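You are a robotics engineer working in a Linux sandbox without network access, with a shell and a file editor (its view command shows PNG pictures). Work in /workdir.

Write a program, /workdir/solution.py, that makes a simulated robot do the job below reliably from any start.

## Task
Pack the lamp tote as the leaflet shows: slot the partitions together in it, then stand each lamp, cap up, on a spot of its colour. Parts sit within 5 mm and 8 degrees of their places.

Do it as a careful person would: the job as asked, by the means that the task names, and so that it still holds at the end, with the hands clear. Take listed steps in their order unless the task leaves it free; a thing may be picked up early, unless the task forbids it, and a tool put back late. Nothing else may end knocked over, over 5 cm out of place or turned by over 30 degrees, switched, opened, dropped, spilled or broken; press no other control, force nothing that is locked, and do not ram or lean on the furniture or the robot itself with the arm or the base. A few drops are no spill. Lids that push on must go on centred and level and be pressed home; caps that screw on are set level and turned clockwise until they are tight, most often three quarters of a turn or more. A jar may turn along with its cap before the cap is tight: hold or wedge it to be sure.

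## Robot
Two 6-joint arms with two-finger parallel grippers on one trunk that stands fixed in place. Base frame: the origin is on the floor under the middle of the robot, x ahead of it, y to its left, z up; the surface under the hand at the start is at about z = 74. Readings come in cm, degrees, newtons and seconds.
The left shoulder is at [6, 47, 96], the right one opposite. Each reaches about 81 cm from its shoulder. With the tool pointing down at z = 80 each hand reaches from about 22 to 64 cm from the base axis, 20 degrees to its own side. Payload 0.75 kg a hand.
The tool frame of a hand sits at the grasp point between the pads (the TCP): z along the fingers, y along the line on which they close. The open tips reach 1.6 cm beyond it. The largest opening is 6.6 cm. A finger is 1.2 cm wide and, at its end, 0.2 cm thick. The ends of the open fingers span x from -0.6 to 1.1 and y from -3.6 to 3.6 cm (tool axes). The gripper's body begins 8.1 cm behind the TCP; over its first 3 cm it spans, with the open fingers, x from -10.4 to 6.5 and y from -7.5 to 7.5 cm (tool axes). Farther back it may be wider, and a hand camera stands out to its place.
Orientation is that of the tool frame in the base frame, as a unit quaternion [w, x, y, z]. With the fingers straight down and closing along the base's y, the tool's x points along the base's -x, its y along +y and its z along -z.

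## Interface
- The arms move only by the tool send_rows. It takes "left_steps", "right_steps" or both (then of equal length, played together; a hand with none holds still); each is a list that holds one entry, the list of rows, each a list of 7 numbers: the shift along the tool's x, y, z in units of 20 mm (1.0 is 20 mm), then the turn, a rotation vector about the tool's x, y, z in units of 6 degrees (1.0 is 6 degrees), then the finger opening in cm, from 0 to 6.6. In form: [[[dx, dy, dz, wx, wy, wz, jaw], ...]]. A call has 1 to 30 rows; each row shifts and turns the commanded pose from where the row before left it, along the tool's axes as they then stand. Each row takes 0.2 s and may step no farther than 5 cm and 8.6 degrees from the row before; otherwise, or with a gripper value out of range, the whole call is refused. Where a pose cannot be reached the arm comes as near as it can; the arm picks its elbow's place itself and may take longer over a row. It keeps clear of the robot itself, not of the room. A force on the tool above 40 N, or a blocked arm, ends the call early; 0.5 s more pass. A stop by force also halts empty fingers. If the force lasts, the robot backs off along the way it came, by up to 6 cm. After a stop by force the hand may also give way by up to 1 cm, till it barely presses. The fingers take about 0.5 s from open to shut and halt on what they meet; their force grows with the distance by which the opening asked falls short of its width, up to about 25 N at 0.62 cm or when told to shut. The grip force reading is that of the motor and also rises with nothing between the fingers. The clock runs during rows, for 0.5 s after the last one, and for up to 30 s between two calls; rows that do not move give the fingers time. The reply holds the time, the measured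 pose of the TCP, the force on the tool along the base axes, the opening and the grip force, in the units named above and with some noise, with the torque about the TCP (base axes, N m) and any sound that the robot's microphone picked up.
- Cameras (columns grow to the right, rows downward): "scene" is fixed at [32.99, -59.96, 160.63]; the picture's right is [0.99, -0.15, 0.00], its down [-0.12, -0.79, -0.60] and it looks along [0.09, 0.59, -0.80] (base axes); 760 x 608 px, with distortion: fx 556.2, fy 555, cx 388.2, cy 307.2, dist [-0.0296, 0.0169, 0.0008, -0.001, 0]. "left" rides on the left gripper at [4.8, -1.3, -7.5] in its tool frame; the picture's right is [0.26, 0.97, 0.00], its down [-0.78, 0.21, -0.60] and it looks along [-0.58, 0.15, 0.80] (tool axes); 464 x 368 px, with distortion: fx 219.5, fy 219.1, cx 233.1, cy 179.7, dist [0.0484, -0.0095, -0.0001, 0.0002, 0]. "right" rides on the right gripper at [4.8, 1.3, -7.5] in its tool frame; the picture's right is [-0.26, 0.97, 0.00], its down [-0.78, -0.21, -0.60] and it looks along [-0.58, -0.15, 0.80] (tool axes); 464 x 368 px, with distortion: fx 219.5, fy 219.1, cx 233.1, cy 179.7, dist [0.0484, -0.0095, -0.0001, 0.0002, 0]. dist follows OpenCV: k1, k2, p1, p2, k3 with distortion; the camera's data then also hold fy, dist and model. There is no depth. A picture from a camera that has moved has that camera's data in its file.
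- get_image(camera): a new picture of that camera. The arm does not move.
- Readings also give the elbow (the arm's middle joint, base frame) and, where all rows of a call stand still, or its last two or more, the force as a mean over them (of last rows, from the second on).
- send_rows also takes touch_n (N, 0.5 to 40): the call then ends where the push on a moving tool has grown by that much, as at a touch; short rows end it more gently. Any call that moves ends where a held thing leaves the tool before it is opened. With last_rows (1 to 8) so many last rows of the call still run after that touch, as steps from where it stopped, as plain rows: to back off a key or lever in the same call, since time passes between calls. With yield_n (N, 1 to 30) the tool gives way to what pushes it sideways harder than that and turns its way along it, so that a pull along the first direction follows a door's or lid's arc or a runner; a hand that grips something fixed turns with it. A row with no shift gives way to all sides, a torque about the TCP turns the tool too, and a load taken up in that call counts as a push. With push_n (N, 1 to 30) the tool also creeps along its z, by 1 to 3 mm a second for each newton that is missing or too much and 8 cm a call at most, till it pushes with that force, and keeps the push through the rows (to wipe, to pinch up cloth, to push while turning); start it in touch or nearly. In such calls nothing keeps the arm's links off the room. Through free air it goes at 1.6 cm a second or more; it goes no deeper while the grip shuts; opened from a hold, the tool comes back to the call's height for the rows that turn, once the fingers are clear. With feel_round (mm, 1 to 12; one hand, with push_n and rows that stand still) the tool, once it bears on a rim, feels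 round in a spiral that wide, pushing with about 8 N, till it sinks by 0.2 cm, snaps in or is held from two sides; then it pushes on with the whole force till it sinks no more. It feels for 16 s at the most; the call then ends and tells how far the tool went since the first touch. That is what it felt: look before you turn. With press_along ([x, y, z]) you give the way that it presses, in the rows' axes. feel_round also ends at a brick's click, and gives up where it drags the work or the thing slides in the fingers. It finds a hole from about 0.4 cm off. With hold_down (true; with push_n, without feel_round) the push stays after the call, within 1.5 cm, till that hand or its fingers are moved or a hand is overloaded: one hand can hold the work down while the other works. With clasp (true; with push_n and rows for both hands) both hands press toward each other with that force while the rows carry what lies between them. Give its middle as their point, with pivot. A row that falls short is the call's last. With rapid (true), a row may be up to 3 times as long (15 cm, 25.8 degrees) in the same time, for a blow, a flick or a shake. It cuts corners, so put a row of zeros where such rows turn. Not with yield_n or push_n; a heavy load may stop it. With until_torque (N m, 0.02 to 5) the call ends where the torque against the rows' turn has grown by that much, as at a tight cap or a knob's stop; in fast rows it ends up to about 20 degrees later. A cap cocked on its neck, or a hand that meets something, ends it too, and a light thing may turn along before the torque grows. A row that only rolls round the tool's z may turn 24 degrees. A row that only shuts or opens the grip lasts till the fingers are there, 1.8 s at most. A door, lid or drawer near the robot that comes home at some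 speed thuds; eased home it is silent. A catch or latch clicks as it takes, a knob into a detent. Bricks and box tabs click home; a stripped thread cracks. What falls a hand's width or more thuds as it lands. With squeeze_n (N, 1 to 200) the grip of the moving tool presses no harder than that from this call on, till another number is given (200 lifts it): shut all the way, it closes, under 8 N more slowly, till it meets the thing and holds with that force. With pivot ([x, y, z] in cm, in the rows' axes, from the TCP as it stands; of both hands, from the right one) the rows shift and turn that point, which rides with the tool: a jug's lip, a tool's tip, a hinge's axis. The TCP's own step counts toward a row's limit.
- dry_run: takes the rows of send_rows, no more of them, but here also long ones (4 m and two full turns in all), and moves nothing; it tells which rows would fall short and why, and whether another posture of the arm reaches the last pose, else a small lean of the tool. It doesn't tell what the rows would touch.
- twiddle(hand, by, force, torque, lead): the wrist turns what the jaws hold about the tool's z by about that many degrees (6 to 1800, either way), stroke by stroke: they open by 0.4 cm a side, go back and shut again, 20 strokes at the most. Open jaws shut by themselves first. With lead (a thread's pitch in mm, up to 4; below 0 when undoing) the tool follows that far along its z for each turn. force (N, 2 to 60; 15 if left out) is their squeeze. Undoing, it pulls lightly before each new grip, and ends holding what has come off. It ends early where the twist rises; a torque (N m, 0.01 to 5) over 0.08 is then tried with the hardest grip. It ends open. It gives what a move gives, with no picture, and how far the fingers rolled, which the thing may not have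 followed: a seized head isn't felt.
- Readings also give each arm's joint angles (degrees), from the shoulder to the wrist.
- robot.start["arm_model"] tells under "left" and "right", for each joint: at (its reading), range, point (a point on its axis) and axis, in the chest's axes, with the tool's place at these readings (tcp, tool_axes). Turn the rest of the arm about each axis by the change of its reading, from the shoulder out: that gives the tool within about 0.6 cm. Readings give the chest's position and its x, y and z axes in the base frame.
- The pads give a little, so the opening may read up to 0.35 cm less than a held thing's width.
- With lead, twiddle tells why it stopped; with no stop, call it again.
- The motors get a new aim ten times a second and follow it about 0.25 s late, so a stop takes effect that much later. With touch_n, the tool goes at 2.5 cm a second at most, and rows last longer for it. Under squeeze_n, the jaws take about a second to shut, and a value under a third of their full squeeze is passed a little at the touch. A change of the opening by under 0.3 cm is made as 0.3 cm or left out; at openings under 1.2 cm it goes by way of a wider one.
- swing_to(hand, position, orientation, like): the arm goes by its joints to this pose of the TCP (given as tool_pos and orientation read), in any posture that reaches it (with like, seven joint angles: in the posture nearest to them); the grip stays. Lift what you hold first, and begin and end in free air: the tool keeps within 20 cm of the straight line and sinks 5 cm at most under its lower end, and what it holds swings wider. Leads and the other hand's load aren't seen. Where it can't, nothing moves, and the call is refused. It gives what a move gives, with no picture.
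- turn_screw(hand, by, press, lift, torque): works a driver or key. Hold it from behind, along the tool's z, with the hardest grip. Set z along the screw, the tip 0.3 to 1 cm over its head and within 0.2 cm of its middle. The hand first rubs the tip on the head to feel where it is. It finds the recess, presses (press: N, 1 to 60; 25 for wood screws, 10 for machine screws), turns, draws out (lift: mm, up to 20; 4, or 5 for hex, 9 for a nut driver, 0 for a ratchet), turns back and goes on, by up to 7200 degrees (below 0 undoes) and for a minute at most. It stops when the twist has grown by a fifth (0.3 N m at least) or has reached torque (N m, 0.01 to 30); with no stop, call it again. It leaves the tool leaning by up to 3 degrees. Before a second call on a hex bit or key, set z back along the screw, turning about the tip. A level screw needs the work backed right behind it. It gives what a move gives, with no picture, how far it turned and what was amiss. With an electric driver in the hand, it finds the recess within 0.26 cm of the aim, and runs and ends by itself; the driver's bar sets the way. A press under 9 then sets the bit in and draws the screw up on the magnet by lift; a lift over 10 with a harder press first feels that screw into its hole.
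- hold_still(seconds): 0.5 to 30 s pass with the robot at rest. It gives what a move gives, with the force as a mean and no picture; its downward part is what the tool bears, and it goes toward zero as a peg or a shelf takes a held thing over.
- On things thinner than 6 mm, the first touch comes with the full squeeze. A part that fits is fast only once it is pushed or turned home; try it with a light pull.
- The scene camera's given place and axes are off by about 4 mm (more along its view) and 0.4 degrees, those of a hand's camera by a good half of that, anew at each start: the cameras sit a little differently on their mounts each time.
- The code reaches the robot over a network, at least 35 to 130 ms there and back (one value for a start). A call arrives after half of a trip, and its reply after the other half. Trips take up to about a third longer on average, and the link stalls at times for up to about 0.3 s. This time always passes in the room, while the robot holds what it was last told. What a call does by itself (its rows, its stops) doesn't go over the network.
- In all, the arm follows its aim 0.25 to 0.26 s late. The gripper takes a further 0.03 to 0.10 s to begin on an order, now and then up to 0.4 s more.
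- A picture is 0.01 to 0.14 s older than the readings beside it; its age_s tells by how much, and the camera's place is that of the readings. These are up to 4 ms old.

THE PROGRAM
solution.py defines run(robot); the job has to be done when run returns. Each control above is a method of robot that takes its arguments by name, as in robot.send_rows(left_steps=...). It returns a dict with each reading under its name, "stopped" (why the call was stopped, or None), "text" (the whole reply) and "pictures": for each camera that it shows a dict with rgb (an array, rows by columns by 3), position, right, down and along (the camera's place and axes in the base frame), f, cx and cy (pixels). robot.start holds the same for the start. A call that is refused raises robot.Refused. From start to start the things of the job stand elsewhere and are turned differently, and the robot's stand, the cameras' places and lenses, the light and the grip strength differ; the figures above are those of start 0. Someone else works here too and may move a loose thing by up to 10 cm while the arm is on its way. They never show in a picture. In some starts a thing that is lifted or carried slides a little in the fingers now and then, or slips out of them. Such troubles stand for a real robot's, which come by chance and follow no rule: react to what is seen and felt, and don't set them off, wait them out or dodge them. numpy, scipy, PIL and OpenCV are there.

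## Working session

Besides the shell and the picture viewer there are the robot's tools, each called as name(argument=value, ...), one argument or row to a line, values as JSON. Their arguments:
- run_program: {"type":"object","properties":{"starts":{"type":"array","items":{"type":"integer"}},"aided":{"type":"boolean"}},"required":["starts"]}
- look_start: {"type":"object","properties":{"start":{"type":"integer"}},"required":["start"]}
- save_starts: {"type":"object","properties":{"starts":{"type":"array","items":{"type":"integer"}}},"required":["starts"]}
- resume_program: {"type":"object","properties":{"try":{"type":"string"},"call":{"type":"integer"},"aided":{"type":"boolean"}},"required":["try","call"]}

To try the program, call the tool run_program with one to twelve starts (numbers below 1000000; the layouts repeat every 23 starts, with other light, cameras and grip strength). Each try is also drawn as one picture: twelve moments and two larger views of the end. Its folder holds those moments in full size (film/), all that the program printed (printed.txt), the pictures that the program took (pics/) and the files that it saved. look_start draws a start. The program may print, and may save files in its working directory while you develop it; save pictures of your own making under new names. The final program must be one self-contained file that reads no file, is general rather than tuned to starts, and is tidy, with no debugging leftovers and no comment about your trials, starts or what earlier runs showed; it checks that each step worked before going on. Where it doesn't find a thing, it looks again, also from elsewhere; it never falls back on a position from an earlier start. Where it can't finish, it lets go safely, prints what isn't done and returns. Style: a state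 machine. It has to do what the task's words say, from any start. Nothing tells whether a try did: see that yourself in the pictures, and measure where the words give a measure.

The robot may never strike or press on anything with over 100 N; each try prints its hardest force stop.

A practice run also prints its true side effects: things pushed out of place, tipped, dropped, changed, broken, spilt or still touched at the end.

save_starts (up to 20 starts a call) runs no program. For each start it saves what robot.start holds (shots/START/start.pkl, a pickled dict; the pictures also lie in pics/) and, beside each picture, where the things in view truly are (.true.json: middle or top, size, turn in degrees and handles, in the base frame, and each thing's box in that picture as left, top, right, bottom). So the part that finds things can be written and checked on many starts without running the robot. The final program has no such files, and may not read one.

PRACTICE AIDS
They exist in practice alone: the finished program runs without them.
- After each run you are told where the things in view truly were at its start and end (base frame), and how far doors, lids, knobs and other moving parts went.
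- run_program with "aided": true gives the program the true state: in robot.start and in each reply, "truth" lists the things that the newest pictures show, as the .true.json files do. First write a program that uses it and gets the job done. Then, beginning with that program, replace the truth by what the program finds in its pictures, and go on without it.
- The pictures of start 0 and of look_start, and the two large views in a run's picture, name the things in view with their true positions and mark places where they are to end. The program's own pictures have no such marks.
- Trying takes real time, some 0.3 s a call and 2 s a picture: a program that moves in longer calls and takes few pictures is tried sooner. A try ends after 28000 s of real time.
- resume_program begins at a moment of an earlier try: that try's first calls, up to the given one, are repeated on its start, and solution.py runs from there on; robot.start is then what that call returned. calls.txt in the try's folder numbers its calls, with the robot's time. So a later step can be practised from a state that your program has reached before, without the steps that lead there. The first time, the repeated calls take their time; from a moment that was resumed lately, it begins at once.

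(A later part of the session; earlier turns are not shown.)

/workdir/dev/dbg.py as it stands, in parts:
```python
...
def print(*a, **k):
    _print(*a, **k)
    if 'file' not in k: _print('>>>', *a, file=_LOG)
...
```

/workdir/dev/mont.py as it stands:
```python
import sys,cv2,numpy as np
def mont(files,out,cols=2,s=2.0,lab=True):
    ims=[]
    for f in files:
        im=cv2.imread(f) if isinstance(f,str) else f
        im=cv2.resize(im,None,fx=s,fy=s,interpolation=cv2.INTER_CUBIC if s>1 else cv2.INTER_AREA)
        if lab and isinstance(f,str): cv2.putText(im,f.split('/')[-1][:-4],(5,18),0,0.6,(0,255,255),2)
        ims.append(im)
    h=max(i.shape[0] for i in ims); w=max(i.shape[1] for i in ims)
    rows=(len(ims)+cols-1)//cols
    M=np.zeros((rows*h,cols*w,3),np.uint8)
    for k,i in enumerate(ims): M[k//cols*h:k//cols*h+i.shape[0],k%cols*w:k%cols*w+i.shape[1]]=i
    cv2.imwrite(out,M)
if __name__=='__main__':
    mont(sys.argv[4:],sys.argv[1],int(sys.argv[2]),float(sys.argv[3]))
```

View /workdir/runs/040_start3207/film.png

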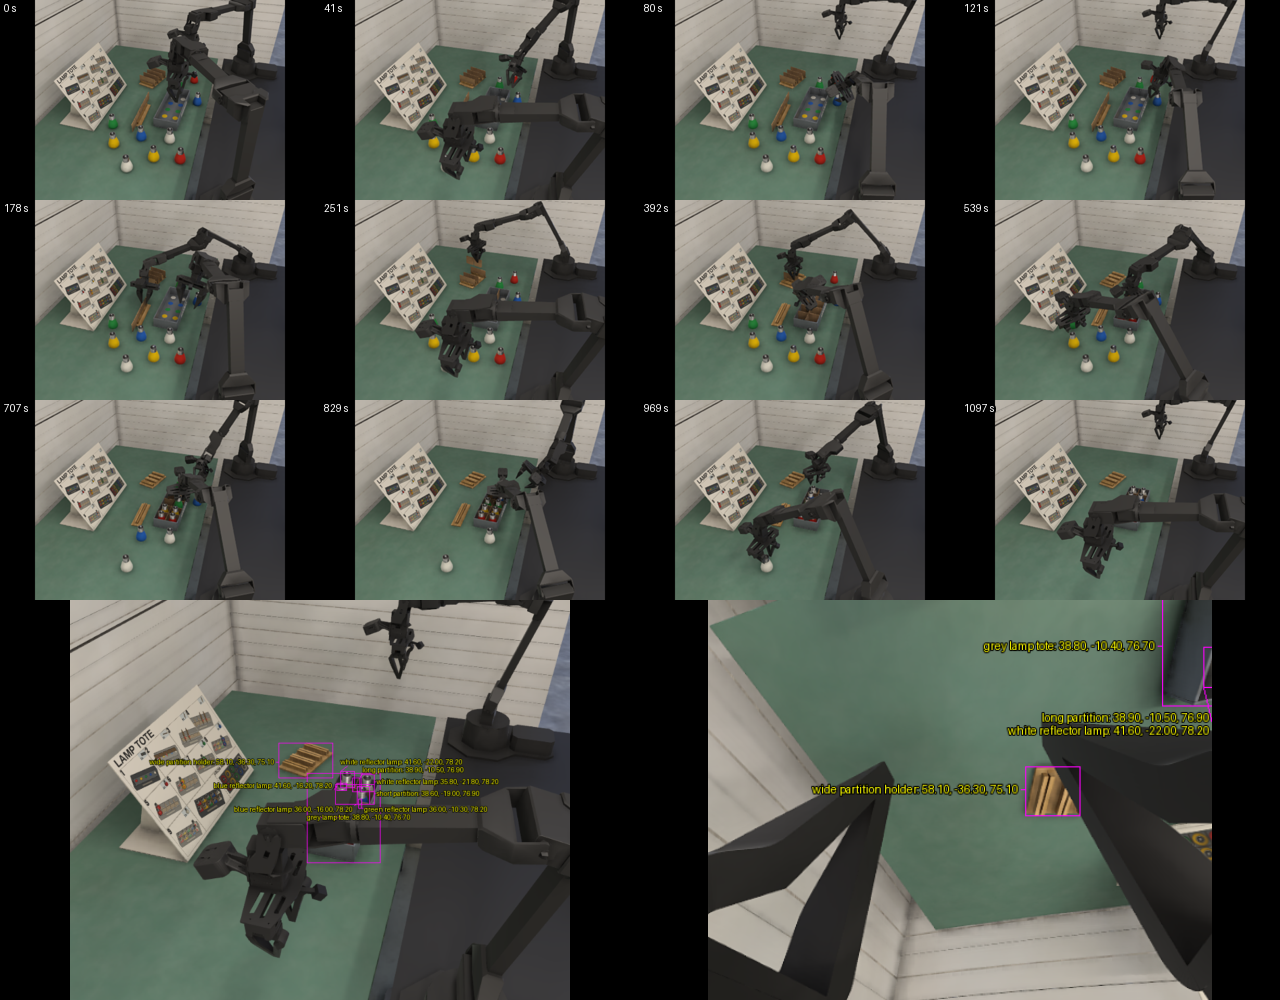

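```bash
cd /workdir && python - <<'E'
from PIL import Image
ims=[Image.open('runs/040_start3207/pics/%d_right.png'%n) for n in (531,533,535,537)]
W=Image.new('RGB',(464*2*3//2,368*2*3//2))
for k,i in enumerate(ims): W.paste(i.resize((696,552),Image.LANCZOS),(k%2*696,k//2*552))
W.save('tmp/a.png')
E
cat dev/chk.py; cat dev/dbg.py; cat dev/lib.py
```

```text
"""errors of the packed things by the last truth of each"""
import sys; sys.path.insert(0,'/workdir/dev')
from lib import *
def errs(truth):
    tote=[t for t in truth if 'tote' in t['name']]
    if not tote: return {}
    T=tp(tote[0]); out={}
    for k,g in enumerate(g for s in STEPS for g in s):
        w=g.shape.name.split()[0]; c=apply(T@g.T,[0,0,g.shape.HEIGHT/2])
        ts=[t for t in truth if t['name'].startswith(w) and np.linalg.norm(c-t['centre'])<2]
        if ts:
            t=ts[0]; d=T[:3,:3].T@(t['centre']-c); a=0 if g.shape.round else wrap(2*(t['yaw']*DEG-flat_of(T@g.T)[2]))/2/DEG
            out[k]=(w[:2],d,a,t['tilt'])
    return out
def line(e): return ' '.join('%s(%.1f,%.1f%s%s)'%(w,d[0],d[1],'' if w not in('sh','lo') else ' %.0fd'%a,' t%d'%t if t>1 else '') for w,d,a,t in (e[k] for k in sorted(e)))
if __name__=='__main__':
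  for run in sys.argv[1:]:
    r=Replay(run.split(':')[0]); e={}
    for n,x in enumerate(r.rec):
        new=errs(x['truth'] or []); e.update(new)
        if ':' in run and int(run.split(':')[1])<=n<=int(run.split(':')[2]): print(n,x['view']['side'][0],line(new))
    print(run,len(e),'max %.2f %.0f'%(max(np.linalg.norm(v[1]) for v in e.values()),max(max(abs(v[2]),v[3]) for v in e.values())),line(e))
import pickle, time
np.set_printoptions(precision=2, suppress=True, linewidth=200)
_LOG = open('log.txt', 'w')
def _log(*a):
    print(*a, file=_LOG); _LOG.flush()
_S = dict(truth=None, n=0, calls=0, job=None, clock=0, pics=0)
_KEY = {'tote': 'tote', 'long': 'long partition', 'short': 'short partition'}
def _truth(shape, T):
    if not _S['truth']: return ''
    c = apply(T, [0, 0, {'tote': 2.7}.get(shape.name, getattr(shape, 'HEIGHT', 0) / 2)])
    w = shape.name.split()[0]
    ts = [t for t in _S['truth'] if (t['name'].startswith(w) or w == 'tote' and 'tote' in t['name'])]
    if not ts: return 'no truth'
    t = min(ts, key=lambda t: np.linalg.norm(c - t['centre']))
    return 'est-true %s dyaw %.1f tilt %.1f/%s' % (c - t['centre'], 0 if shape.round else wrap(2 * (flat_of(T)[2] - t['yaw'] * DEG)) / 2 / DEG, np.degrees(np.arccos(min(1, T[2, 2]))), t.get('tilt'))
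class _Robot:
    def __init__(s, r): s.r = r; s.start = r.start; s.Refused = r.Refused
    def __getattr__(s, n):
        f = getattr(s.r, n)
        def g(**k):
            try: o = f(**k)
            except s.Refused as e:
                _log('   REFUSED', n, e); raise
            _S['calls'] += 1
            if o.get('truth'): _S['truth'] = o['truth']
            if 'clock' in o: _S['clock'] = o['clock']
            if o.get('stopped') or 'out of reach' in o['text']: _log('   STOPPED', n, o['stopped'], [l for l in o['text'].split('\n') if l.split(':')[0].strip() not in o])
            elif n != 'get_image':
                extra = [l for l in o['text'].split('\n') if not l.split(':')[0].strip() in o and l.strip()]
                if extra and extra != _S.get('extra'): _log('   text', extra)
                _S['extra'] = extra
            if n == 'get_image': _S['pic'] = o['pictures'][k['camera']]['rgb']; _S['pics'] += 1
            else: _S['reply'] = o
            return o
        return g
def _wrap(cls, name, after=None, before=None):
    f = getattr(cls, name)
    def g(self, *a, **k):
        if before: before(self, *a, **k)
        r = f(self, *a, **k)
        if after: after(self, r, *a, **k)
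        return r
    g.__name__ = name
    setattr(cls, name, g)
_ALL = [TOTE, LEAFLET, LONG, SHORT] + HOLDERS + LAMPS
def _state(J):
    ix = lambda t: None if t is None else J.things.index(t)
    return dict(x=J.rig.x.copy(), P=J.rig.P.copy(), mat=J.mat.copy(),
                things=[(_ALL.index(t.shape), t.T, ix(t.base), t.cov) for t in J.things],
                arms=[dict(q=a.q, width=a.width, jaw=a.jaw, load=ix(a.load), hold=a.hold) for a in J.arms])
def _snapped(J, v, *a):
    v.n = _S['n']; _S['n'] += 1
    d = {k: x for k, x in v.__dict__.items() if k not in ('rgb', '_kinds', 'blocked')}
    pickle.dump(dict(view=d, png=cv2.imencode('.jpg', np.asarray(_S['pic'])[..., :3], [1, 97, cv2.IMWRITE_JPEG_SAMPLING_FACTOR, cv2.IMWRITE_JPEG_SAMPLING_FACTOR_444])[1], blocked=cv2.imencode('.png', v.blocked)[1], state=_state(J), truth=_S['truth'], call=_S['calls']), _VIEWS); _VIEWS.flush()
_VIEWS = open('views.pkl', 'wb')
_wrap(Looker, 'snap', _snapped); _wrap(Looker, 'overview', _snapped)
_fi = Fit.__init__
def _fit(self, *a, **k):
    _fi(self, *a, **k); _S['fit'] = self
Fit.__init__ = _fit
_wrap(Rig, 'learn', before=lambda r, fn, fit: _S.update(tf=(fit.hits, fit.seen, twist_between(r.tote, fit.T) / ([DEG] * 3 + [1] * 3))))
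_wrap(Looker, 'track_tote', lambda J, r, v: _log('   v%d %s tote' % (v.n, v.side), r, *(('%d/%d' % _S['tf'][:2], _S['tf'][2], 'jumps', J.tote_jumps, _truth(TOTE, J.rig.tote)) if r else ('%d/%d' % (_S['fit'].hits, _S['fit'].seen),))))
_wrap(Looker, 'review', lambda J, r, v, *a: _log('   v%d confirms' % v.n, [t.shape.name[:6] for t in v.confirms], 'missing', [s.name for s in J.missing()]))
_wrap(Looker, 'fit_load', before=lambda J, arm, vs, *a: _S.update(hold=arm.hold),
      after=lambda J, r, arm, vs, *a: _log('   v%s load' % [v.n for v in vs], arm.hold is not _S['hold'], '%d/%d' % (_S['fit'].hits, _S['fit'].seen), 'slid', twist_between(np.eye(4), pose(None, -PAD * UP) @ arm.hold @ inv(_S['hold']) @ pose(None, PAD * UP)) / ([DEG] * 3 + [1] * 3), 'w', arm.width, _truth(arm.load.shape, J.where(arm.load))))
_wrap(Arm, 'settle', before=lambda a, T, *r: _S.update(m0=(a.miss(T), _S['calls'])), after=lambda a, r, T, *x: _log('   settle %.2f -> %.2f in %d' % (_S['m0'][0], a.miss(T), _S['calls'] - _S['m0'][1])))
_wrap(Arm, 'grip', lambda a, r, *x: _log('   grip', a.side, x, 'width', a.width, 'force', _S['reply'][a.side + '_finger_force']))
_wrap(Job, 'lower', lambda J, r, arm, P: _log('   lower', r, 'off', (lambda x: np.r_[P[:3, :3].T @ x[:3] / DEG, P[:3, :3].T @ x[3:]])(twist_between(P, J.where(arm.load))), 'F', _S['reply'][arm.side + '_contact_force']))
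_wrap(Looker, 'add_lamp', lambda J, r, vs, lamp, g: _log('   v%s add_lamp' % [v.n for v in vs], lamp.name, len(g), lamp not in J.missing(), _truth(lamp, J.where(J.things[-1]))))
_wrap(Looker, 'recheck', lambda J, r, vs: _log('   packed', ' '.join('%s %.2f/%.1f' % (t.shape.name[:2], *min(g.error(t.T) for s in STEPS for g in s if g.shape is t.shape)) for t in J.contents(J.tote))))
def _acc(t):
    G = t.grip; p = apply(G, PAD * UP)
    return '%s x %.1f z %.1f tilt %.0f flip %d lean %.0f cost %.2f' % (t.arm.side, p[0], p[2], np.degrees(np.arccos(-G[2, 2])), G[1, 1] < 0, np.degrees(np.arccos(min(1, t.turn[2, 2]))), t.cost)
def _enter(name):
    def before(J):
        _log('%s t=%.0f call=%d cpu=%.0f' % (name.upper(), _S['clock'], _S['calls'], time.process_time()), *((J.thing.shape.name, J.where(J.thing)[:3, 3], _acc(J.take), 'goal', J.goal and J.goal.T[:2, 3]) if name == 'fetch' else (_acc(J.put),) if name == 'insert' else ()))
    return before
for _n in _STATES if '_STATES' in globals() else ('calibrate', 'survey', 'choose', 'make_room', 'fetch', 'tow', 'sweep', 'straighten', 'carry', 'set_down', 'hand_over', 'insert', 'recover', 'search', 'inspect', 'finish'):
    if hasattr(Job, _n): _wrap(Job, _n, before=_enter(_n))
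_print = print
def print(*a, **k):
    _print(*a, **k)
    if 'file' not in k: _print('>>>', *a, file=_LOG)
def run(robot):
    pickle.dump({k: v for k, v in robot.start.items()}, open('start.pkl', 'wb'))
    J = Job(_Robot(robot))
    try:
        J.execute()
    except Exception:
        import traceback; print(traceback.format_exc())
    print('calls', _S['calls'], 'pics', _S['pics'], 'clock', _S['clock'], 'cpu %.0f' % time.process_time())
    for t in J.things: _log(t.shape.name, J.where(t)[:3, 3], flat_of(J.where(t))[2] / DEG)

_FOL = open('follow.pkl', 'wb')
def _fb(a, path, learn=True): _S['fb'] = (a.q.copy(), None if a.order is None else a.order.copy(), a.lean.copy(), a.trim.copy(), _S['clock'])
def _fa(a, r, path, learn=True): pickle.dump((a.side, _S['fb'], np.array(path), a.order, a.q.copy(), learn, a.load is not None, _S['clock']), _FOL); _FOL.flush()
_wrap(Arm, 'follow', _fa, _fb)
import pickle,glob,sys,json,time
sys.path.insert(0,'/workdir/dev')
from mont import mont
for _f in sorted(glob.glob('/workdir/src/*.py')): exec(compile(open(_f).read(),_f,'exec'))
np.set_printoptions(precision=3,suppress=True,linewidth=200)
def _uv(view,shape,T,boxes):
    eye=view.T[:3,3]; P=apply(T,shape.outline(apply(inv(T),eye)).table()[:,:3])
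    return view.project(P[view.sees(P)&~hidden(eye,P,list(boxes)+(shape.boxes(T) if shape.hides_itself else []))])
def draw(view,items,s=2,boxes=(),blocked=True,gamma=0.75,im=None):
    if im is not None: blocked=False
    else: im=cv2.resize((255*np.clip(view.rgb[:,:,::-1]/255,0,1)**gamma).astype(np.uint8),None,fx=s,fy=s,interpolation=cv2.INTER_CUBIC)
    if blocked:
        cs,_=cv2.findContours(cv2.resize(view.blocked,None,fx=s,fy=s,interpolation=cv2.INTER_NEAREST),cv2.RETR_LIST,cv2.CHAIN_APPROX_NONE)
        cv2.drawContours(im,cs,-1,(255,200,0),1)
    for shape,T in items:
        p=Probe(view,shape,T,boxes,3)
        if not p.n: continue
        o,c=p.matches(1.1)
        for uv,a,b in zip(_uv(view,shape,T,boxes),o,c):
            cv2.circle(im,tuple(np.rint(((uv+.5)*s-.5)*16).astype(int).tolist()),int(8*s),(255,0,255) if (b>.2 and abs(a)<1) else (0,255,255),-1,cv2.LINE_AA,4)
    return im
def loadV(d):
    out=[]
    for x in d:
        v=View.__new__(View); v.__dict__=dict(x); v.rgb=v.rgb.astype(np.float32); out.append(v)
    return out
def tp(t): return flat_pose(t['centre'][0],t['centre'][1],t['yaw']*DEG)
def rect(v,o,ex,ey,xr,yr,s=40,step=1):
    X,Y=np.meshgrid(np.arange(xr[0],xr[1],1/s),np.arange(yr[1],yr[0],-1/s))
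    uv=v.project(np.array(o)+X[...,None]*ex+Y[...,None]*ey).astype(np.float32)
    im=cv2.remap((255*np.clip(v.rgb[:,:,::-1]/255,0,1)**.75).astype(np.uint8),uv,None,cv2.INTER_CUBIC)
    for x in np.arange(np.ceil(xr[0]),xr[1],step):
        for y in np.arange(np.ceil(yr[0]),yr[1],step):
            cv2.circle(im,(int(round((x-xr[0])*s)),int(round((yr[1]-y)*s))),2 if x==0 or y==0 else 1,(255,0,255) if x%5==0 or y%5==0 else (0,255,255),-1)
    return im
ALL = [TOTE, LEAFLET, LONG, SHORT] + HOLDERS + LAMPS
class Replay:
    class Refused(Exception): pass
    def __init__(s,run):
        d=glob.glob('/workdir/runs/%03d_*'%run if isinstance(run,int) else '/workdir/runs/'+run)[0]; s.dir=d
        s.start=pickle.load(open(d+'/start.pkl','rb')); s.rec=[]; f=open(d+'/views.pkl','rb')
        while True:
            try: s.rec.append(pickle.load(f))
            except Exception: break
    def view(s,n):
        r=s.rec[n]; v=View.__new__(View); v.__dict__=dict(r['view']); v._kinds=None
        v.rgb=cv2.GaussianBlur(cv2.imdecode(r['png'],1).astype(np.float32),(0,0),.7)*v.gain.astype(np.float32); v.blocked=cv2.imdecode(r['blocked'],0); v.truth=r['truth']; return v
    def job(s,n):
        st=s.rec[n]['state']; J=Job(s); J.rig.x,J.rig.P,J.mat=st['x'].copy(),st['P'].copy(),st['mat'].copy()
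        J.things=[J.tote if k==0 else Thing(ALL[k],T,None,cov) for k,T,b,cov in st['things']]
        for t,(k,T,b,cov) in zip(J.things,st['things']): t.base=None if b is None else J.things[b]
        for a,d in zip(J.arms,st['arms']):
            a.q,a.width,a.jaw,a.hold=d['q'],d['width'],d['jaw'],d['hold']; a.load=None if d['load'] is None else J.things[d['load']]
        return J
    def show(s,n,sc=2,after=False):
        J=s.job(min(n+after,len(s.rec)-1)); v=s.view(n); im=draw(v,[],sc)
        for t in J.things:
            im=draw(v,[(t.shape,J.where(t))],sc,J.screens([t]),im=im)
        cv2.putText(im,'v%d %s'%(n,v.side),(5,20),0,.7,(255,255,255),2); return im
```

View /workdir/tmp/a.png

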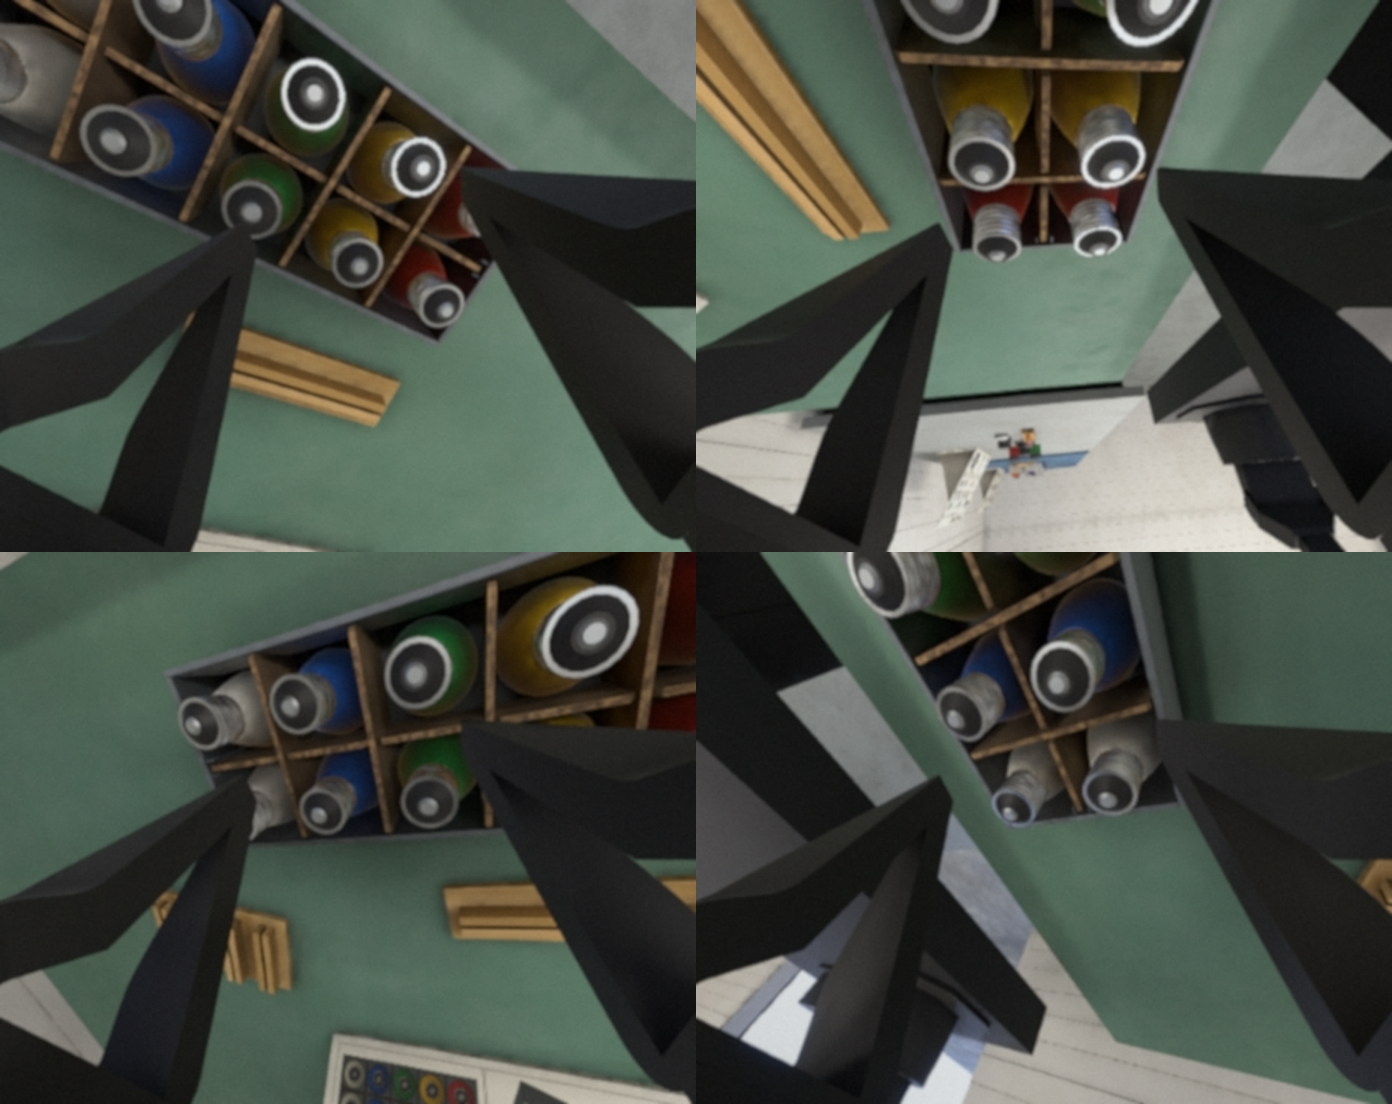

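```bash
cd /workdir && cat > dev/bycol.py <<'E'
import sys, numpy as np
np.set_printoptions(precision=2,suppress=True,linewidth=200)
E={c:[] for c in 'rygbw'}
for f in sys.argv[1:]:
  for line in open(f):
    if not line.strip(): continue
    parts=[p.split() for p in line.split('|')]
    tx,ty,yaw=map(float,parts[1]); v=np.array(parts[3],float).reshape(-1,4)
    best=[]
    for a in np.radians(yaw+np.linspace(-.5,.5,11)):
        R=np.array([[np.cos(a),np.sin(a)],[-np.sin(a),np.cos(a)]]); p=(v[:,:2]-[tx,ty])@R.T
        best.append(((p[:,1]**2).sum(),a))
    a=min(best)[1]; R=np.array([[np.cos(a),np.sin(a)],[-np.sin(a),np.cos(a)]])
    L=parts[4]; o=[]
    for i in range(0,len(L),4):
        k='rygbw'.index(L[i]); p=R@(np.array(L[i+1:i+3],float)-[tx,ty]); row=np.sign(p[1]); e=p-[5.7*(k-2),2.85*row]
        E[L[i]].append(np.r_[e,e[1]*row]); 
        if L[i]=='w': o.append('%+d(%.2f,%.2f)'%(row,*e))
    print(parts[0][0],'yaw %.1f'%np.degrees(a),*o)
for c,e in E.items():
    e=np.array(e); print(c,len(e),'mean x,y,outward',e.mean(0),'sd',e.std(0),'max %.2f'%np.hypot(e[:,0],e[:,1]).max())
E
python dev/bycol.py tmp/e031.txt tmp/e040.txt; ls -d runs/032_* | head -20; python dev/chk.py $(ls runs | grep ^032_)
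```

```text
3000 yaw -91.5 +1(-0.07,-0.05) -1(0.18,-0.05)
3001 yaw -88.1 +1(-0.09,0.18) -1(-0.19,0.08)
3002 yaw -94.0 +1(-0.17,-0.06) -1(-0.18,0.03)
3003 yaw -86.3 -1(0.05,0.11)
3004 yaw -80.7 -1(-0.08,0.19) +1(-0.05,0.26)
3005 yaw -86.5 +1(-0.01,-0.04)
3006 yaw -84.3 -1(-0.03,0.01) +1(0.03,-0.07)
3007 yaw -89.3 +1(0.03,-0.19) -1(-0.03,0.01)
3008 yaw -86.5 +1(0.10,0.05) -1(0.15,0.04)
3009 yaw -86.7 +1(-0.02,-0.00) -1(0.05,-0.01)
3010 yaw -91.5 -1(-0.23,0.14) +1(-0.08,0.25)
3011 yaw -90.7 +1(-0.03,-0.01) -1(-0.07,0.09)
3200 yaw -95.5 -1(-0.17,-0.09) +1(-0.02,-0.05)
3201 yaw -88.4 +1(-0.11,0.14) -1(-0.17,0.14)
3202 yaw -92.9 +1(-0.13,-0.08) -1(-0.04,0.02)
3203 yaw -88.3 +1(-0.11,-0.08) -1(0.02,0.01)
3204 yaw -80.9 -1(0.21,0.08) +1(0.01,0.08)
3205 yaw -93.4 -1(0.01,-0.28) +1(-0.15,0.02)
3206 yaw 87.4 +1(-0.02,-0.03) -1(-0.15,-0.14)
3207 yaw -91.2 -1(0.06,0.09) +1(0.14,0.19)
3208 yaw -88.0 +1(-0.09,0.16) -1(-0.29,-0.04)
3209 yaw -93.3 +1(-0.13,-0.30) -1(-0.01,-0.10)
3210 yaw -86.4 -1(-0.07,-0.17) +1(0.08,-0.37)
3211 yaw -80.8 +1(-0.00,-0.04) -1(-0.01,-0.01)
r 46 mean x,y,outward [-0.02 -0.02 -0.01] sd [0.08 0.11 0.11] max 0.28
y 46 mean x,y,outward [-0.02 -0.03  0.  ] sd [0.1 0.1 0.1] max 0.26
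g 48 mean x,y,outward [-0.02  0.03 -0.  ] sd [0.11 0.11 0.11] max 0.30
b 47 mean x,y,outward [ 0.02 -0.01 -0.  ] sd [0.09 0.11 0.11] max 0.35
w 46 mean x,y,outward [-0.04  0.   -0.  ] sd [0.11 0.13 0.13] max 0.37
runs/032_start3006
runs/032_start3012
runs/032_start3013
runs/032_start3014
runs/032_start3015
runs/032_start3016
runs/032_start3017
runs/032_start3018
runs/032_start3019
runs/032_start3020
runs/032_start3021
runs/032_start3022
032_start3006 15 max 0.28 1 lo(0.0,0.1 0d) sh(0.0,0.0 -1d) sh(-0.1,0.1 0d) sh(-0.0,0.1 0d) sh(0.1,0.0 0d) re(0.0,-0.1) re(0.1,-0.1) ye(0.0,0.0) ye(0.0,0.1) gr(0.1,0.0) gr(0.1,0.1) bl(0.2,-0.1) bl(0.3,-0.1) wh(-0.2,0.2) wh(-0.0,0.1)
032_start3012 15 max 0.19 3 lo(-0.1,0.0 0d) sh(-0.0,-0.1 1d) sh(-0.0,0.0 0d t3) sh(-0.1,0.0 0d) sh(-0.1,0.1 0d) re(0.1,-0.0) re(-0.1,-0.1) ye(-0.1,-0.0) ye(-0.1,-0.1) gr(0.1,0.0) gr(-0.1,0.1) bl(-0.0,-0.0) bl(0.0,0.0) wh(0.0,0.0) wh(-0.1,0.1)
032_start3013 15 max 0.29 1 lo(-0.1,0.1 0d) sh(-0.1,0.1 0d) sh(-0.1,0.1 -1d) sh(-0.0,0.1 -1d) sh(-0.0,-0.0 0d) re(0.0,0.0) re(-0.1,0.1) ye(-0.0,0.1) ye(-0.1,0.1) gr(-0.1,0.3) gr(-0.0,0.1) bl(-0.1,-0.0) bl(0.1,0.1) wh(-0.0,0.1) wh(-0.1,0.1)
032_start3014 15 max 0.35 2 lo(-0.1,0.0 0d) sh(-0.1,-0.0 0d) sh(-0.1,0.1 1d) sh(-0.0,0.1 -2d) sh(-0.0,0.1 0d) re(-0.1,-0.1) re(-0.1,0.1) ye(-0.1,-0.1) ye(0.0,-0.0) gr(-0.1,0.2) gr(-0.0,0.1) bl(-0.3,-0.2) bl(-0.2,-0.2) wh(-0.0,0.1) wh(-0.1,0.2)
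032_start3015 15 max 0.18 2 lo(-0.1,-0.0 0d) sh(-0.1,0.0 0d) sh(0.0,-0.0 0d) sh(0.0,-0.1 0d t2) sh(0.0,0.0 0d) re(-0.1,0.1) re(-0.1,0.0) ye(-0.1,0.1) ye(-0.1,0.0) gr(0.0,0.0) gr(-0.1,0.1) bl(-0.0,-0.0) bl(-0.1,-0.1) wh(-0.0,-0.0) wh(-0.0,0.1)
032_start3016 12 max 0.24 2 lo(-0.1,-0.0 0d) sh(0.0,0.0 1d) sh(-0.1,-0.0 0d) sh(-0.0,-0.0 0d t2) sh(-0.0,-0.0 1d) re(0.0,0.0) re(-0.0,-0.1) ye(-0.0,-0.1) ye(-0.1,-0.0) gr(0.2,0.2) gr(-0.0,0.1) bl(0.1,0.0)
032_start3017 15 max 0.33 0 lo(0.0,0.0 0d) sh(0.0,-0.0 0d) sh(-0.1,0.0 0d) sh(0.1,-0.0 0d) sh(0.1,-0.1 0d) re(-0.0,-0.1) re(-0.0,-0.2) ye(-0.1,0.1) ye(-0.1,0.1) gr(0.1,0.0) gr(-0.0,-0.0) bl(0.2,-0.3) bl(-0.1,-0.1) wh(0.0,-0.0) wh(-0.2,0.1)
032_start3018 15 max 0.30 3 lo(0.0,0.0 0d) sh(-0.1,-0.1 0d) sh(0.0,-0.0 1d) sh(-0.0,0.0 0d) sh(0.1,0.1 3d t3) re(0.1,-0.1) re(0.1,0.2) ye(0.1,0.1) ye(-0.1,0.1) gr(0.2,-0.0) gr(0.2,-0.0) bl(0.2,-0.0) bl(0.3,-0.1) wh(0.2,0.1) wh(-0.1,0.0)
032_start3019 15 max 0.26 2 lo(0.1,-0.0 0d) sh(0.0,0.1 -1d) sh(0.0,-0.0 0d) sh(0.1,-0.0 -1d t2) sh(0.1,-0.0 -1d) re(0.1,0.0) re(-0.1,0.1) ye(-0.2,0.2) ye(-0.1,0.1) gr(-0.0,-0.1) gr(0.1,0.0) bl(-0.1,-0.0) bl(0.0,0.2) wh(0.0,-0.0) wh(0.1,0.1)
032_start3020 15 max 0.17 2 lo(-0.0,-0.1 0d) sh(-0.0,0.0 -2d) sh(-0.1,-0.0 -1d) sh(0.1,-0.2 -1d) sh(-0.1,-0.1 -2d) re(-0.0,-0.1) re(0.0,0.1) ye(-0.0,0.0) ye(-0.1,-0.0) gr(-0.0,0.0) gr(-0.0,0.1) bl(0.0,-0.1) bl(-0.1,0.1) wh(-0.1,-0.1) wh(-0.0,0.0)
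032_start3021 15 max 0.26 3 lo(-0.1,-0.0 0d) sh(-0.1,-0.1 0d) sh(-0.1,0.0 0d t2) sh(-0.0,-0.1 0d t3) sh(-0.0,0.0 0d) re(-0.1,-0.1) re(-0.1,0.2) ye(-0.1,-0.1) ye(-0.1,0.1) gr(-0.0,-0.1) gr(-0.2,0.0) bl(-0.1,0.1) bl(-0.0,-0.0) wh(-0.0,-0.3) wh(0.1,0.1)
032_start3022 15 max 0.17 1 lo(-0.1,-0.1 0d) sh(-0.2,-0.1 0d) sh(-0.1,-0.1 0d) sh(-0.1,-0.1 0d) sh(-0.0,-0.1 0d) re(0.0,0.1) re(0.0,-0.0) ye(-0.1,0.0) ye(-0.1,-0.0) gr(0.1,-0.1) gr(-0.0,-0.0) bl(-0.0,-0.1) bl(0.1,0.1) wh(-0.0,-0.2) wh(-0.1,-0.1)
```

```bash
cd /workdir && cat src/i_eyes.py; sed -n 1,400p src/d_shapes.py | grep -n "class Lamp" 
```

```text
# ---------------------------------------------------------------- looking

TABLE = grid(np.arange(18, 82, 0.8), np.arange(-62, 62, 0.8))


def on_table(turn, shift):
    """The doubt of a thing that rests on the table."""
    return spread(np.array([0.02, 0.02, turn]), np.array([shift, shift, 0.01]))


class Looker(Mover):
    """Finds the things in the cameras' pictures and keeps track of them."""

    def __init__(self, robot):
        super().__init__(robot)
        self.gains = {}
        self.tote_jumps = 0
        self.mat = np.zeros(len(TABLE), bool)

    def picture(self, camera):
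        view = View(self.robot.get_image(camera=camera)['pictures'][camera], self.gains.get(camera))
        self.gains[camera], view.side = view.gain, camera
        return view

    def snap(self, arm):
        """A view from the arm's camera, placed by the calibration, with the robot masked out."""
        view, other = self.picture(arm.side), self.other(arm)
        arm.q = view.q = self.rig.motors_of(arm.side, view.T, arm.q)
        view.T, view.doubt = self.rig.camera(arm.side, view.q), spread(0.15, 0.06)
        view.block_fingers(arm.T, arm.width, 5)
        view.block_fingers(other.T, other.width, 3)
        view.block_balls(self.balls(other, other.q, hand_balls(other.width))[FINGER_BALLS:])
        return view

    def overview(self):
        view = self.picture('scene')
        for arm in self.arms:
            view.block_balls(self.balls(arm, arm.q, hand_balls(arm.width)))
        return view

    def look(self, arm, wary=False):
        """Take a view, bring all that it shows up to date, and return it."""
        view = self.snap(arm)
        self.track_tote(view)
        self.review(view, wary)
        return view

    def contents(self, base):
        return [thing for thing in self.resting() if thing.base is base]

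    def body(self, thing):
        """The thing together with what stands in it."""
        inside = [(t.shape, t.T) for t in self.contents(thing)]
        return Group([(thing.shape, np.eye(4))] + inside) if inside else thing.shape

    def screens(self, without=()):
        """Boxes that hide what lies behind them."""
        return [STAND] + [b for thing in self.things if thing not in without
                          for b in thing.shape.boxes(self.where(thing))]

    def vacated(self, view, thing):
        """Whether the view shows bare mat where the thing should be."""
        P = apply(self.where(thing), np.vstack([M for kind, M in thing.shape.marks() if kind != 'mat']))
        mat, seen = view.lookup(view.kind('mat'), view.project(P))
        seen &= ~hidden(view.T[:3, 3], P, self.screens([thing] + self.contents(thing)))
        return seen.sum() >= 4 and mat[seen].mean() > 0.5

    def colour_at(self, view, T, screens):
        """The colour that the glass of a lamp in this pose shows; None if none is clear."""
        eye = view.T[:3, 3]
        P = apply(T, LAMPS[0].glass(apply(inv(T), eye)))
        uv = view.project(P[view.sees(P) & ~hidden(eye, P, screens)])
        shares = [view.lookup(view.kind(name), uv)[0].sum() / (len(uv) + 4) for name in COLOURS]
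        return int(np.argmax(shares)) if max(shares) > 0.28 else None

    def places(self, view, centre=None, radius=0.0, yaws=(0,), thin=1):
        """Places (x, y, yaw) on the table that lie in the view, within the radius of centre if given."""
        xy = TABLE[(np.rint((TABLE - TABLE[0]) / 0.8) % thin == 0).all(1)]
        if centre is not None:
            xy = xy[np.linalg.norm(xy - centre[:2], axis=1) < radius]
        else:
            xy = xy[view.sees(np.c_[xy, np.full(len(xy), TABLE_Z + 2)])]
        if view.side != 'scene':
            xy = xy[np.linalg.norm(xy - view.T[:2, 3], axis=1) < 48]
        return np.c_[np.repeat(xy, len(yaws), 0), np.tile(yaws, len(xy))]

    def sightings(self, view, body, places, count, screens, cov=on_table(3, 1), rest=np.eye(4), marks=None):
        """Fits of the body, posed by rest, from those places at which its marks show best."""
        marks = [(kind, apply(rest, M)) for kind, M in marks or body.marks()]
        for T, score in propose(view, marks, places, count, 2.0) if len(places) else []:
            if score > 0.45:
                fit = Fit([view], body, T @ rest, cov, screens, True)
                if fit.share > 0.3:
                    yield Fit([view], body, fit.T, cov / 4, screens, True)

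    def track_tote(self, view):
        """Fit the tote, seeking it if it is not in its place, and learn from it.

        Tell whether it was found; None if the view shows too little of its place to say.
        """
        def expected():
            return self.rig.tote_in(view)

        known = self.tote in self.things
        screens, cov = self.screens([self.tote]), self.rig.doubt(expected)
        fit = Fit([view], TOTE, self.rig.tote, cov + on_table(0.7, 0.2), screens)
        if known and not self.tote.doubted:
            slight = fit.hits < 50 and (fit.seen < 25 or fit.share > 0.7)
            if slight or distance(view.T, fit.T) > 48:
                return None
        if not known or not fit.good(0.75, 50):
            yaws = flat_of(self.rig.tote)[2] + np.arange(-45, 46, 3) * DEG if known else np.arange(0, 360, 4) * DEG
            places = self.places(view, self.rig.tote[:3, 3], 13 if known else 26, yaws, 1 if known else 2)
            rough = on_table(2.5, 0.8) + cov * min(1.0, 0.8 / max(cov[5, 5], 1e-3))
            least = fit.share if known and fit.good(0.62, 50) else 0
            for T, _ in propose(view, self.body(self.tote).marks(), places, 3, 1.5):
                rival = Fit([view], TOTE, T, rough, screens)
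                if rival.share > least and rival.hits * rival.share > 1.1 * fit.hits * fit.share:
                    fit = rival
        if not fit.good(0.62, 50):
            return None if known and fit.good(0.5, 30) and distance(fit.T, self.rig.tote) < 0.4 else False
        off = twist_between(self.rig.tote, fit.T)
        if not known:
            self.rig.put_tote(fit.T)
            self.things.append(self.tote)
        elif off @ np.linalg.solve(cov + fit.doubt, off) > 5.5 ** 2:
            self.rig.put_tote(twisted(self.rig.tote, off * [0, 0, 1, 1, 1, 0]), 1.0, 3.0)
            self.tote_jumps += 1
        self.rig.learn(expected, fit)
        self.tote.doubted = False
        view.T = self.rig.camera(view.side, view.q)
        return True

    def refit(self, view, thing):
        """Fit a thing on the table close to its known place; None if too little of it is in sight."""
        screens = self.screens([thing] + self.contents(thing))
        fit = Fit([view], self.body(thing), thing.T, thing.cov + on_table(0.6, 0.2), screens, True)
        if fit.seen < 30 or fit.hits < 25 and fit.share > 0.4:
            return None
        if thing.shape.round and self.colour_at(view, fit.T, screens) not in (None, thing.shape.colour):
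            return False
        if fit.good():
            if np.trace(fit.doubt[3:, 3:]) < 3 * np.trace(thing.cov[3:, 3:]) + 0.01 or distance(fit.T, thing.T) > 0.4:
                thing.T, thing.cov = fit.T, fit.doubt
        # From above a holder shows brown on brown, so less of its outline is asked for as long as it has not moved.
        return fit.good() or thing.shape in HOLDERS and fit.good(0.38, 45) and distance(fit.T, thing.T) < 0.2

    def review(self, view, wary=False):
        """Check the things on the table against the view, and add those that it newly shows.

        A lamp is given up once its place is seen bare or, when wary, once it does not fit there.
        """
        mat, seen = view.lookup(view.kind('mat'), view.project(np.c_[TABLE, np.full(len(TABLE), TABLE_Z)]))
        self.mat |= seen & (mat > 0.7) & (TABLE[:, 0] < view.T[0, 3] + 8) | (TABLE[:, 0] > 32) & seen & (mat > 0.7)
        view.confirms, view.denies = [], []
        for thing in self.contents(None):
            if thing is not self.tote:
                found = self.refit(view, thing)
                if thing.shape in HOLDERS and (found is False or thing.doubted):
                    found = self.seek_holder(view, thing)
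                if found:
                    thing.doubted = False
                    view.confirms.append(thing)
                elif thing.shape in LAMPS and (wary and found is False or self.vacated(view, thing)):
                    self.things.remove(thing)
                    view.denies.append(thing)
                elif found is False:
                    view.denies.append(thing)
        shapes = [thing.shape for thing in self.things]
        if LEAFLET not in shapes:
            self.seek_leaflet(view)
        for holder in HOLDERS:
            if holder not in shapes:
                self.add_holder(view, holder)
        self.seek_lamps(view)

    def seek_leaflet(self, view):
        places = self.places(view, np.array([72, 0]), 32, np.arange(-32, 33, 4) * DEG, 2)
        places = places[places[:, 0] > 56]
        for fit in self.sightings(view, LEAFLET, places, 1, self.screens()):
            if fit.good(0.7, 30) and np.linalg.eigvalsh(fit.info[3:5, 3:5])[0] > 3:
                self.things.append(Thing(LEAFLET, fit.T, cov=fit.doubt))

    def best_holder(self, view, body, places, screens):
        fits = [fit for fit in self.sightings(view, body, places, 5, screens) if fit.good(0.55, 60)]
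        return max(fits, key=lambda fit: fit.merit, default=None)

    def add_holder(self, view, holder):
        body = Group([(holder, np.eye(4))] + [(holder.plate, seat) for seat in holder.seats])
        places = self.places(view, yaws=np.arange(0, 180, 5) * DEG)
        card, _ = view.lookup(view.kind('card'), view.project(np.c_[places[:, :2], np.full(len(places), TABLE_Z + 1)]))
        fit = self.best_holder(view, body, places[card > 0.3], self.screens())
        if fit is not None and fit.hits > 80:
            thing = Thing(holder, fit.T, cov=fit.doubt)
            self.things += [thing] + [Thing(holder.plate, seat, thing) for seat in holder.seats]
            view.confirms.append(thing)

    def seek_holder(self, view, thing):
        places = self.places(view, thing.T[:3, 3], 13, flat_of(thing.T)[2] + np.arange(-45, 46, 5) * DEG)
        fit = self.best_holder(view, self.body(thing), places, self.screens([thing] + self.contents(thing)))
        if fit is not None:
            thing.T, thing.cov = fit.T, fit.doubt
        return fit is not None

    def seek_lamps(self, view):
        places = self.places(view)
        places = places[self.space(0).gaps(np.c_[places[:, :2], np.tile([TABLE_Z + 1, 1.2], (len(places), 1))]) > 0]
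        for lamp in LAMPS:
            for fit in self.sightings(view, lamp, places, 3, self.screens()):
                free = self.space(0).gaps(np.array([np.r_[fit.T[:3, 3] + UP, 1.2]]))[0] > 0
                if free and fit.good(0.58, 30) and self.colour_at(view, fit.T, self.screens()) == lamp.colour:
                    self.things.append(Thing(lamp, fit.T, cov=fit.doubt))
                    view.confirms.append(self.things[-1])

    def tumbled(self, view, lamp):
        """Fits of a lamp that is not yet known, in any posture, on the table or on the tote; the best first."""
        fits, screens, space = [], self.screens(), self.space(0)
        everywhere = self.places(view, yaws=np.arange(0, 360, 20) * DEG)
        for places, height in ((everywhere, 0), (everywhere[self.over_tote(everywhere)], 4.3)):
            glass = np.c_[places[:, :2], np.tile([TABLE_Z + height + 2.3, 1.0], (len(places), 1))]
            paint, _ = view.lookup(view.kind(COLOURS[lamp.colour]), view.project(glass[:, :3]))
            places = places[paint > 0.4][space.gaps(glass[paint > 0.4]) > 0]
            for tilt in (20, 45, 70, lamp.LYING):
                fits += self.sightings(view, lamp, places, 3, screens, spread(9, 0.6),
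                                       shifted(lamp.fallen(tilt), height * UP), lamp.side_marks())
        fits = [fit for fit in fits if fit.good(0.48, 26) and self.has_room(lamp, fit.T)]
        return sorted(fits, key=lambda fit: -fit.merit)

    def over_tote(self, P):
        return (abs(apply(inv(self.rig.tote), P)[..., :2]) < TOTE.HALF).all(-1)

    def has_room(self, lamp, T):
        """Whether a lamp in this pose would be clear of the known things and of the table."""
        return self.space().gaps(moved_balls(T, lamp.balls())).min() > -1.2

    def add_lamp(self, views, lamp, guesses):
        """Add a lamp in the posture on which several views agree, if there is one."""
        guesses = guesses + [fit.T for view in views for fit in self.tumbled(view, lamp)[:2]]
        fits = [Fit(views, lamp, T, spread(5, 0.5), self.screens(), True) for T in guesses]
        fit = max((fit for fit in fits if self.has_room(lamp, fit.T)), key=lambda fit: fit.merit, default=None)
        if fit is not None and fit.good(0.45, 55):
            T, cov, in_tote = fit.T, fit.doubt, self.over_tote(apply(fit.T, 1.6 * UP))
            ground = TABLE_Z + TOTE.FLOOR * in_tote
            if abs(lamp.lowest(T) - ground) < 0.7:
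                T = shifted(T, (ground - lamp.lowest(T)) * UP)
                T = Fit(views, lamp, T, spread(np.array([1, 1, 2]), np.array([0.2, 0.2, 0.03])), self.screens(), True).T
                if T[2, 2] > np.cos(9 * DEG):
                    T, cov = flat_pose(*apply(T, 5 * UP)[:2], 0, ground), on_table(1, 0.2)
            self.things.append(Thing(lamp, inv(self.rig.tote) @ T, self.tote) if in_tote else Thing(lamp, T, cov=cov))

    def reseat_plates(self, view):
        """Add the partitions that stand in a holder's seat which was thought empty."""
        for holder in (thing for thing in view.confirms if thing.shape in HOLDERS):
            for seat in holder.shape.seats:
                if all(abs(thing.T[1, 3] - seat[1, 3]) > 1 for thing in self.contents(holder)):
                    thing = Thing(holder.shape.plate, seat, holder)
                    if self.fit_seated(view, thing):
                        self.things.append(thing)

    def fit_seated(self, view, thing):
        """Fit a partition in its holder, along which it can slide; None if too little of it is in sight."""
        T = self.where(thing)
        cov = seen_from(T, spread(np.array([0.5, 0.3, 0.3]), np.array([0.4, 0.05, 0.03])), T[:3, 3])
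        fit = Fit([view], thing.shape, T, cov, self.screens([thing]))
        if fit.good(0.55, 20):
            thing.T = thing.T @ pose(None, (inv(T) @ fit.T)[:3, 3] * [1, 0, 0])
        return fit.good(0.55, 20) if fit.seen >= 25 else None

    def fit_load(self, arm, views, margin=1.06):
        """Find how the load sits in the fingers; a far slide has to fit better, by the margin, than a slight one."""
        arm.check_load()
        T, pads, screens = self.where(arm.load), arm.T @ pose(None, PAD * UP), self.screens([arm.load])

        def attempt(slack, slide=0.0):
            cov = spread(np.array([0.8, 2.5 * slack, 0.8]), np.array([0.2 * slack, 0.06, 0.25 * slack]))
            return Fit(views, arm.load.shape, shifted(T, slide * UP), seen_from(pads, cov, T[:3, 3]), screens)

        near, far = attempt(1), attempt(3)
        if len(views) > 1 and not (near.good() or far.good()):
            far = max(far, attempt(3, -1.5), attempt(3, 1.5), key=lambda fit: fit.hits)
        fit = far if far.hits > margin * near.hits + 2 else near
        if fit.good(0.5, 24):
            arm.hold = inv(arm.T) @ fit.T

    def recheck(self, views):
        """Measure anew how the things in the tote stand; return those whose places look empty."""
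        gone = []
        for thing in self.contents(self.tote):
            T, screens = self.where(thing), self.screens([thing])
            fit = Fit(views, thing.shape, T, spread(np.array([0.3, 0.3, 1.5]), np.array([0.15, 0.15, 0.03])), screens)
            if fit.share < 0.5:
                loose = Fit(views, thing.shape, T, spread(5, 0.5), screens)
                fit = loose if loose.good(0.6, 2 * fit.hits + 10) else fit
            if fit.good(0.42, 25):
                thing.T = inv(self.rig.tote) @ fit.T
            elif fit.seen > 60 and fit.share < 0.25:
                gone.append(thing)
        return gone


199:class Lamp(Shape):
```

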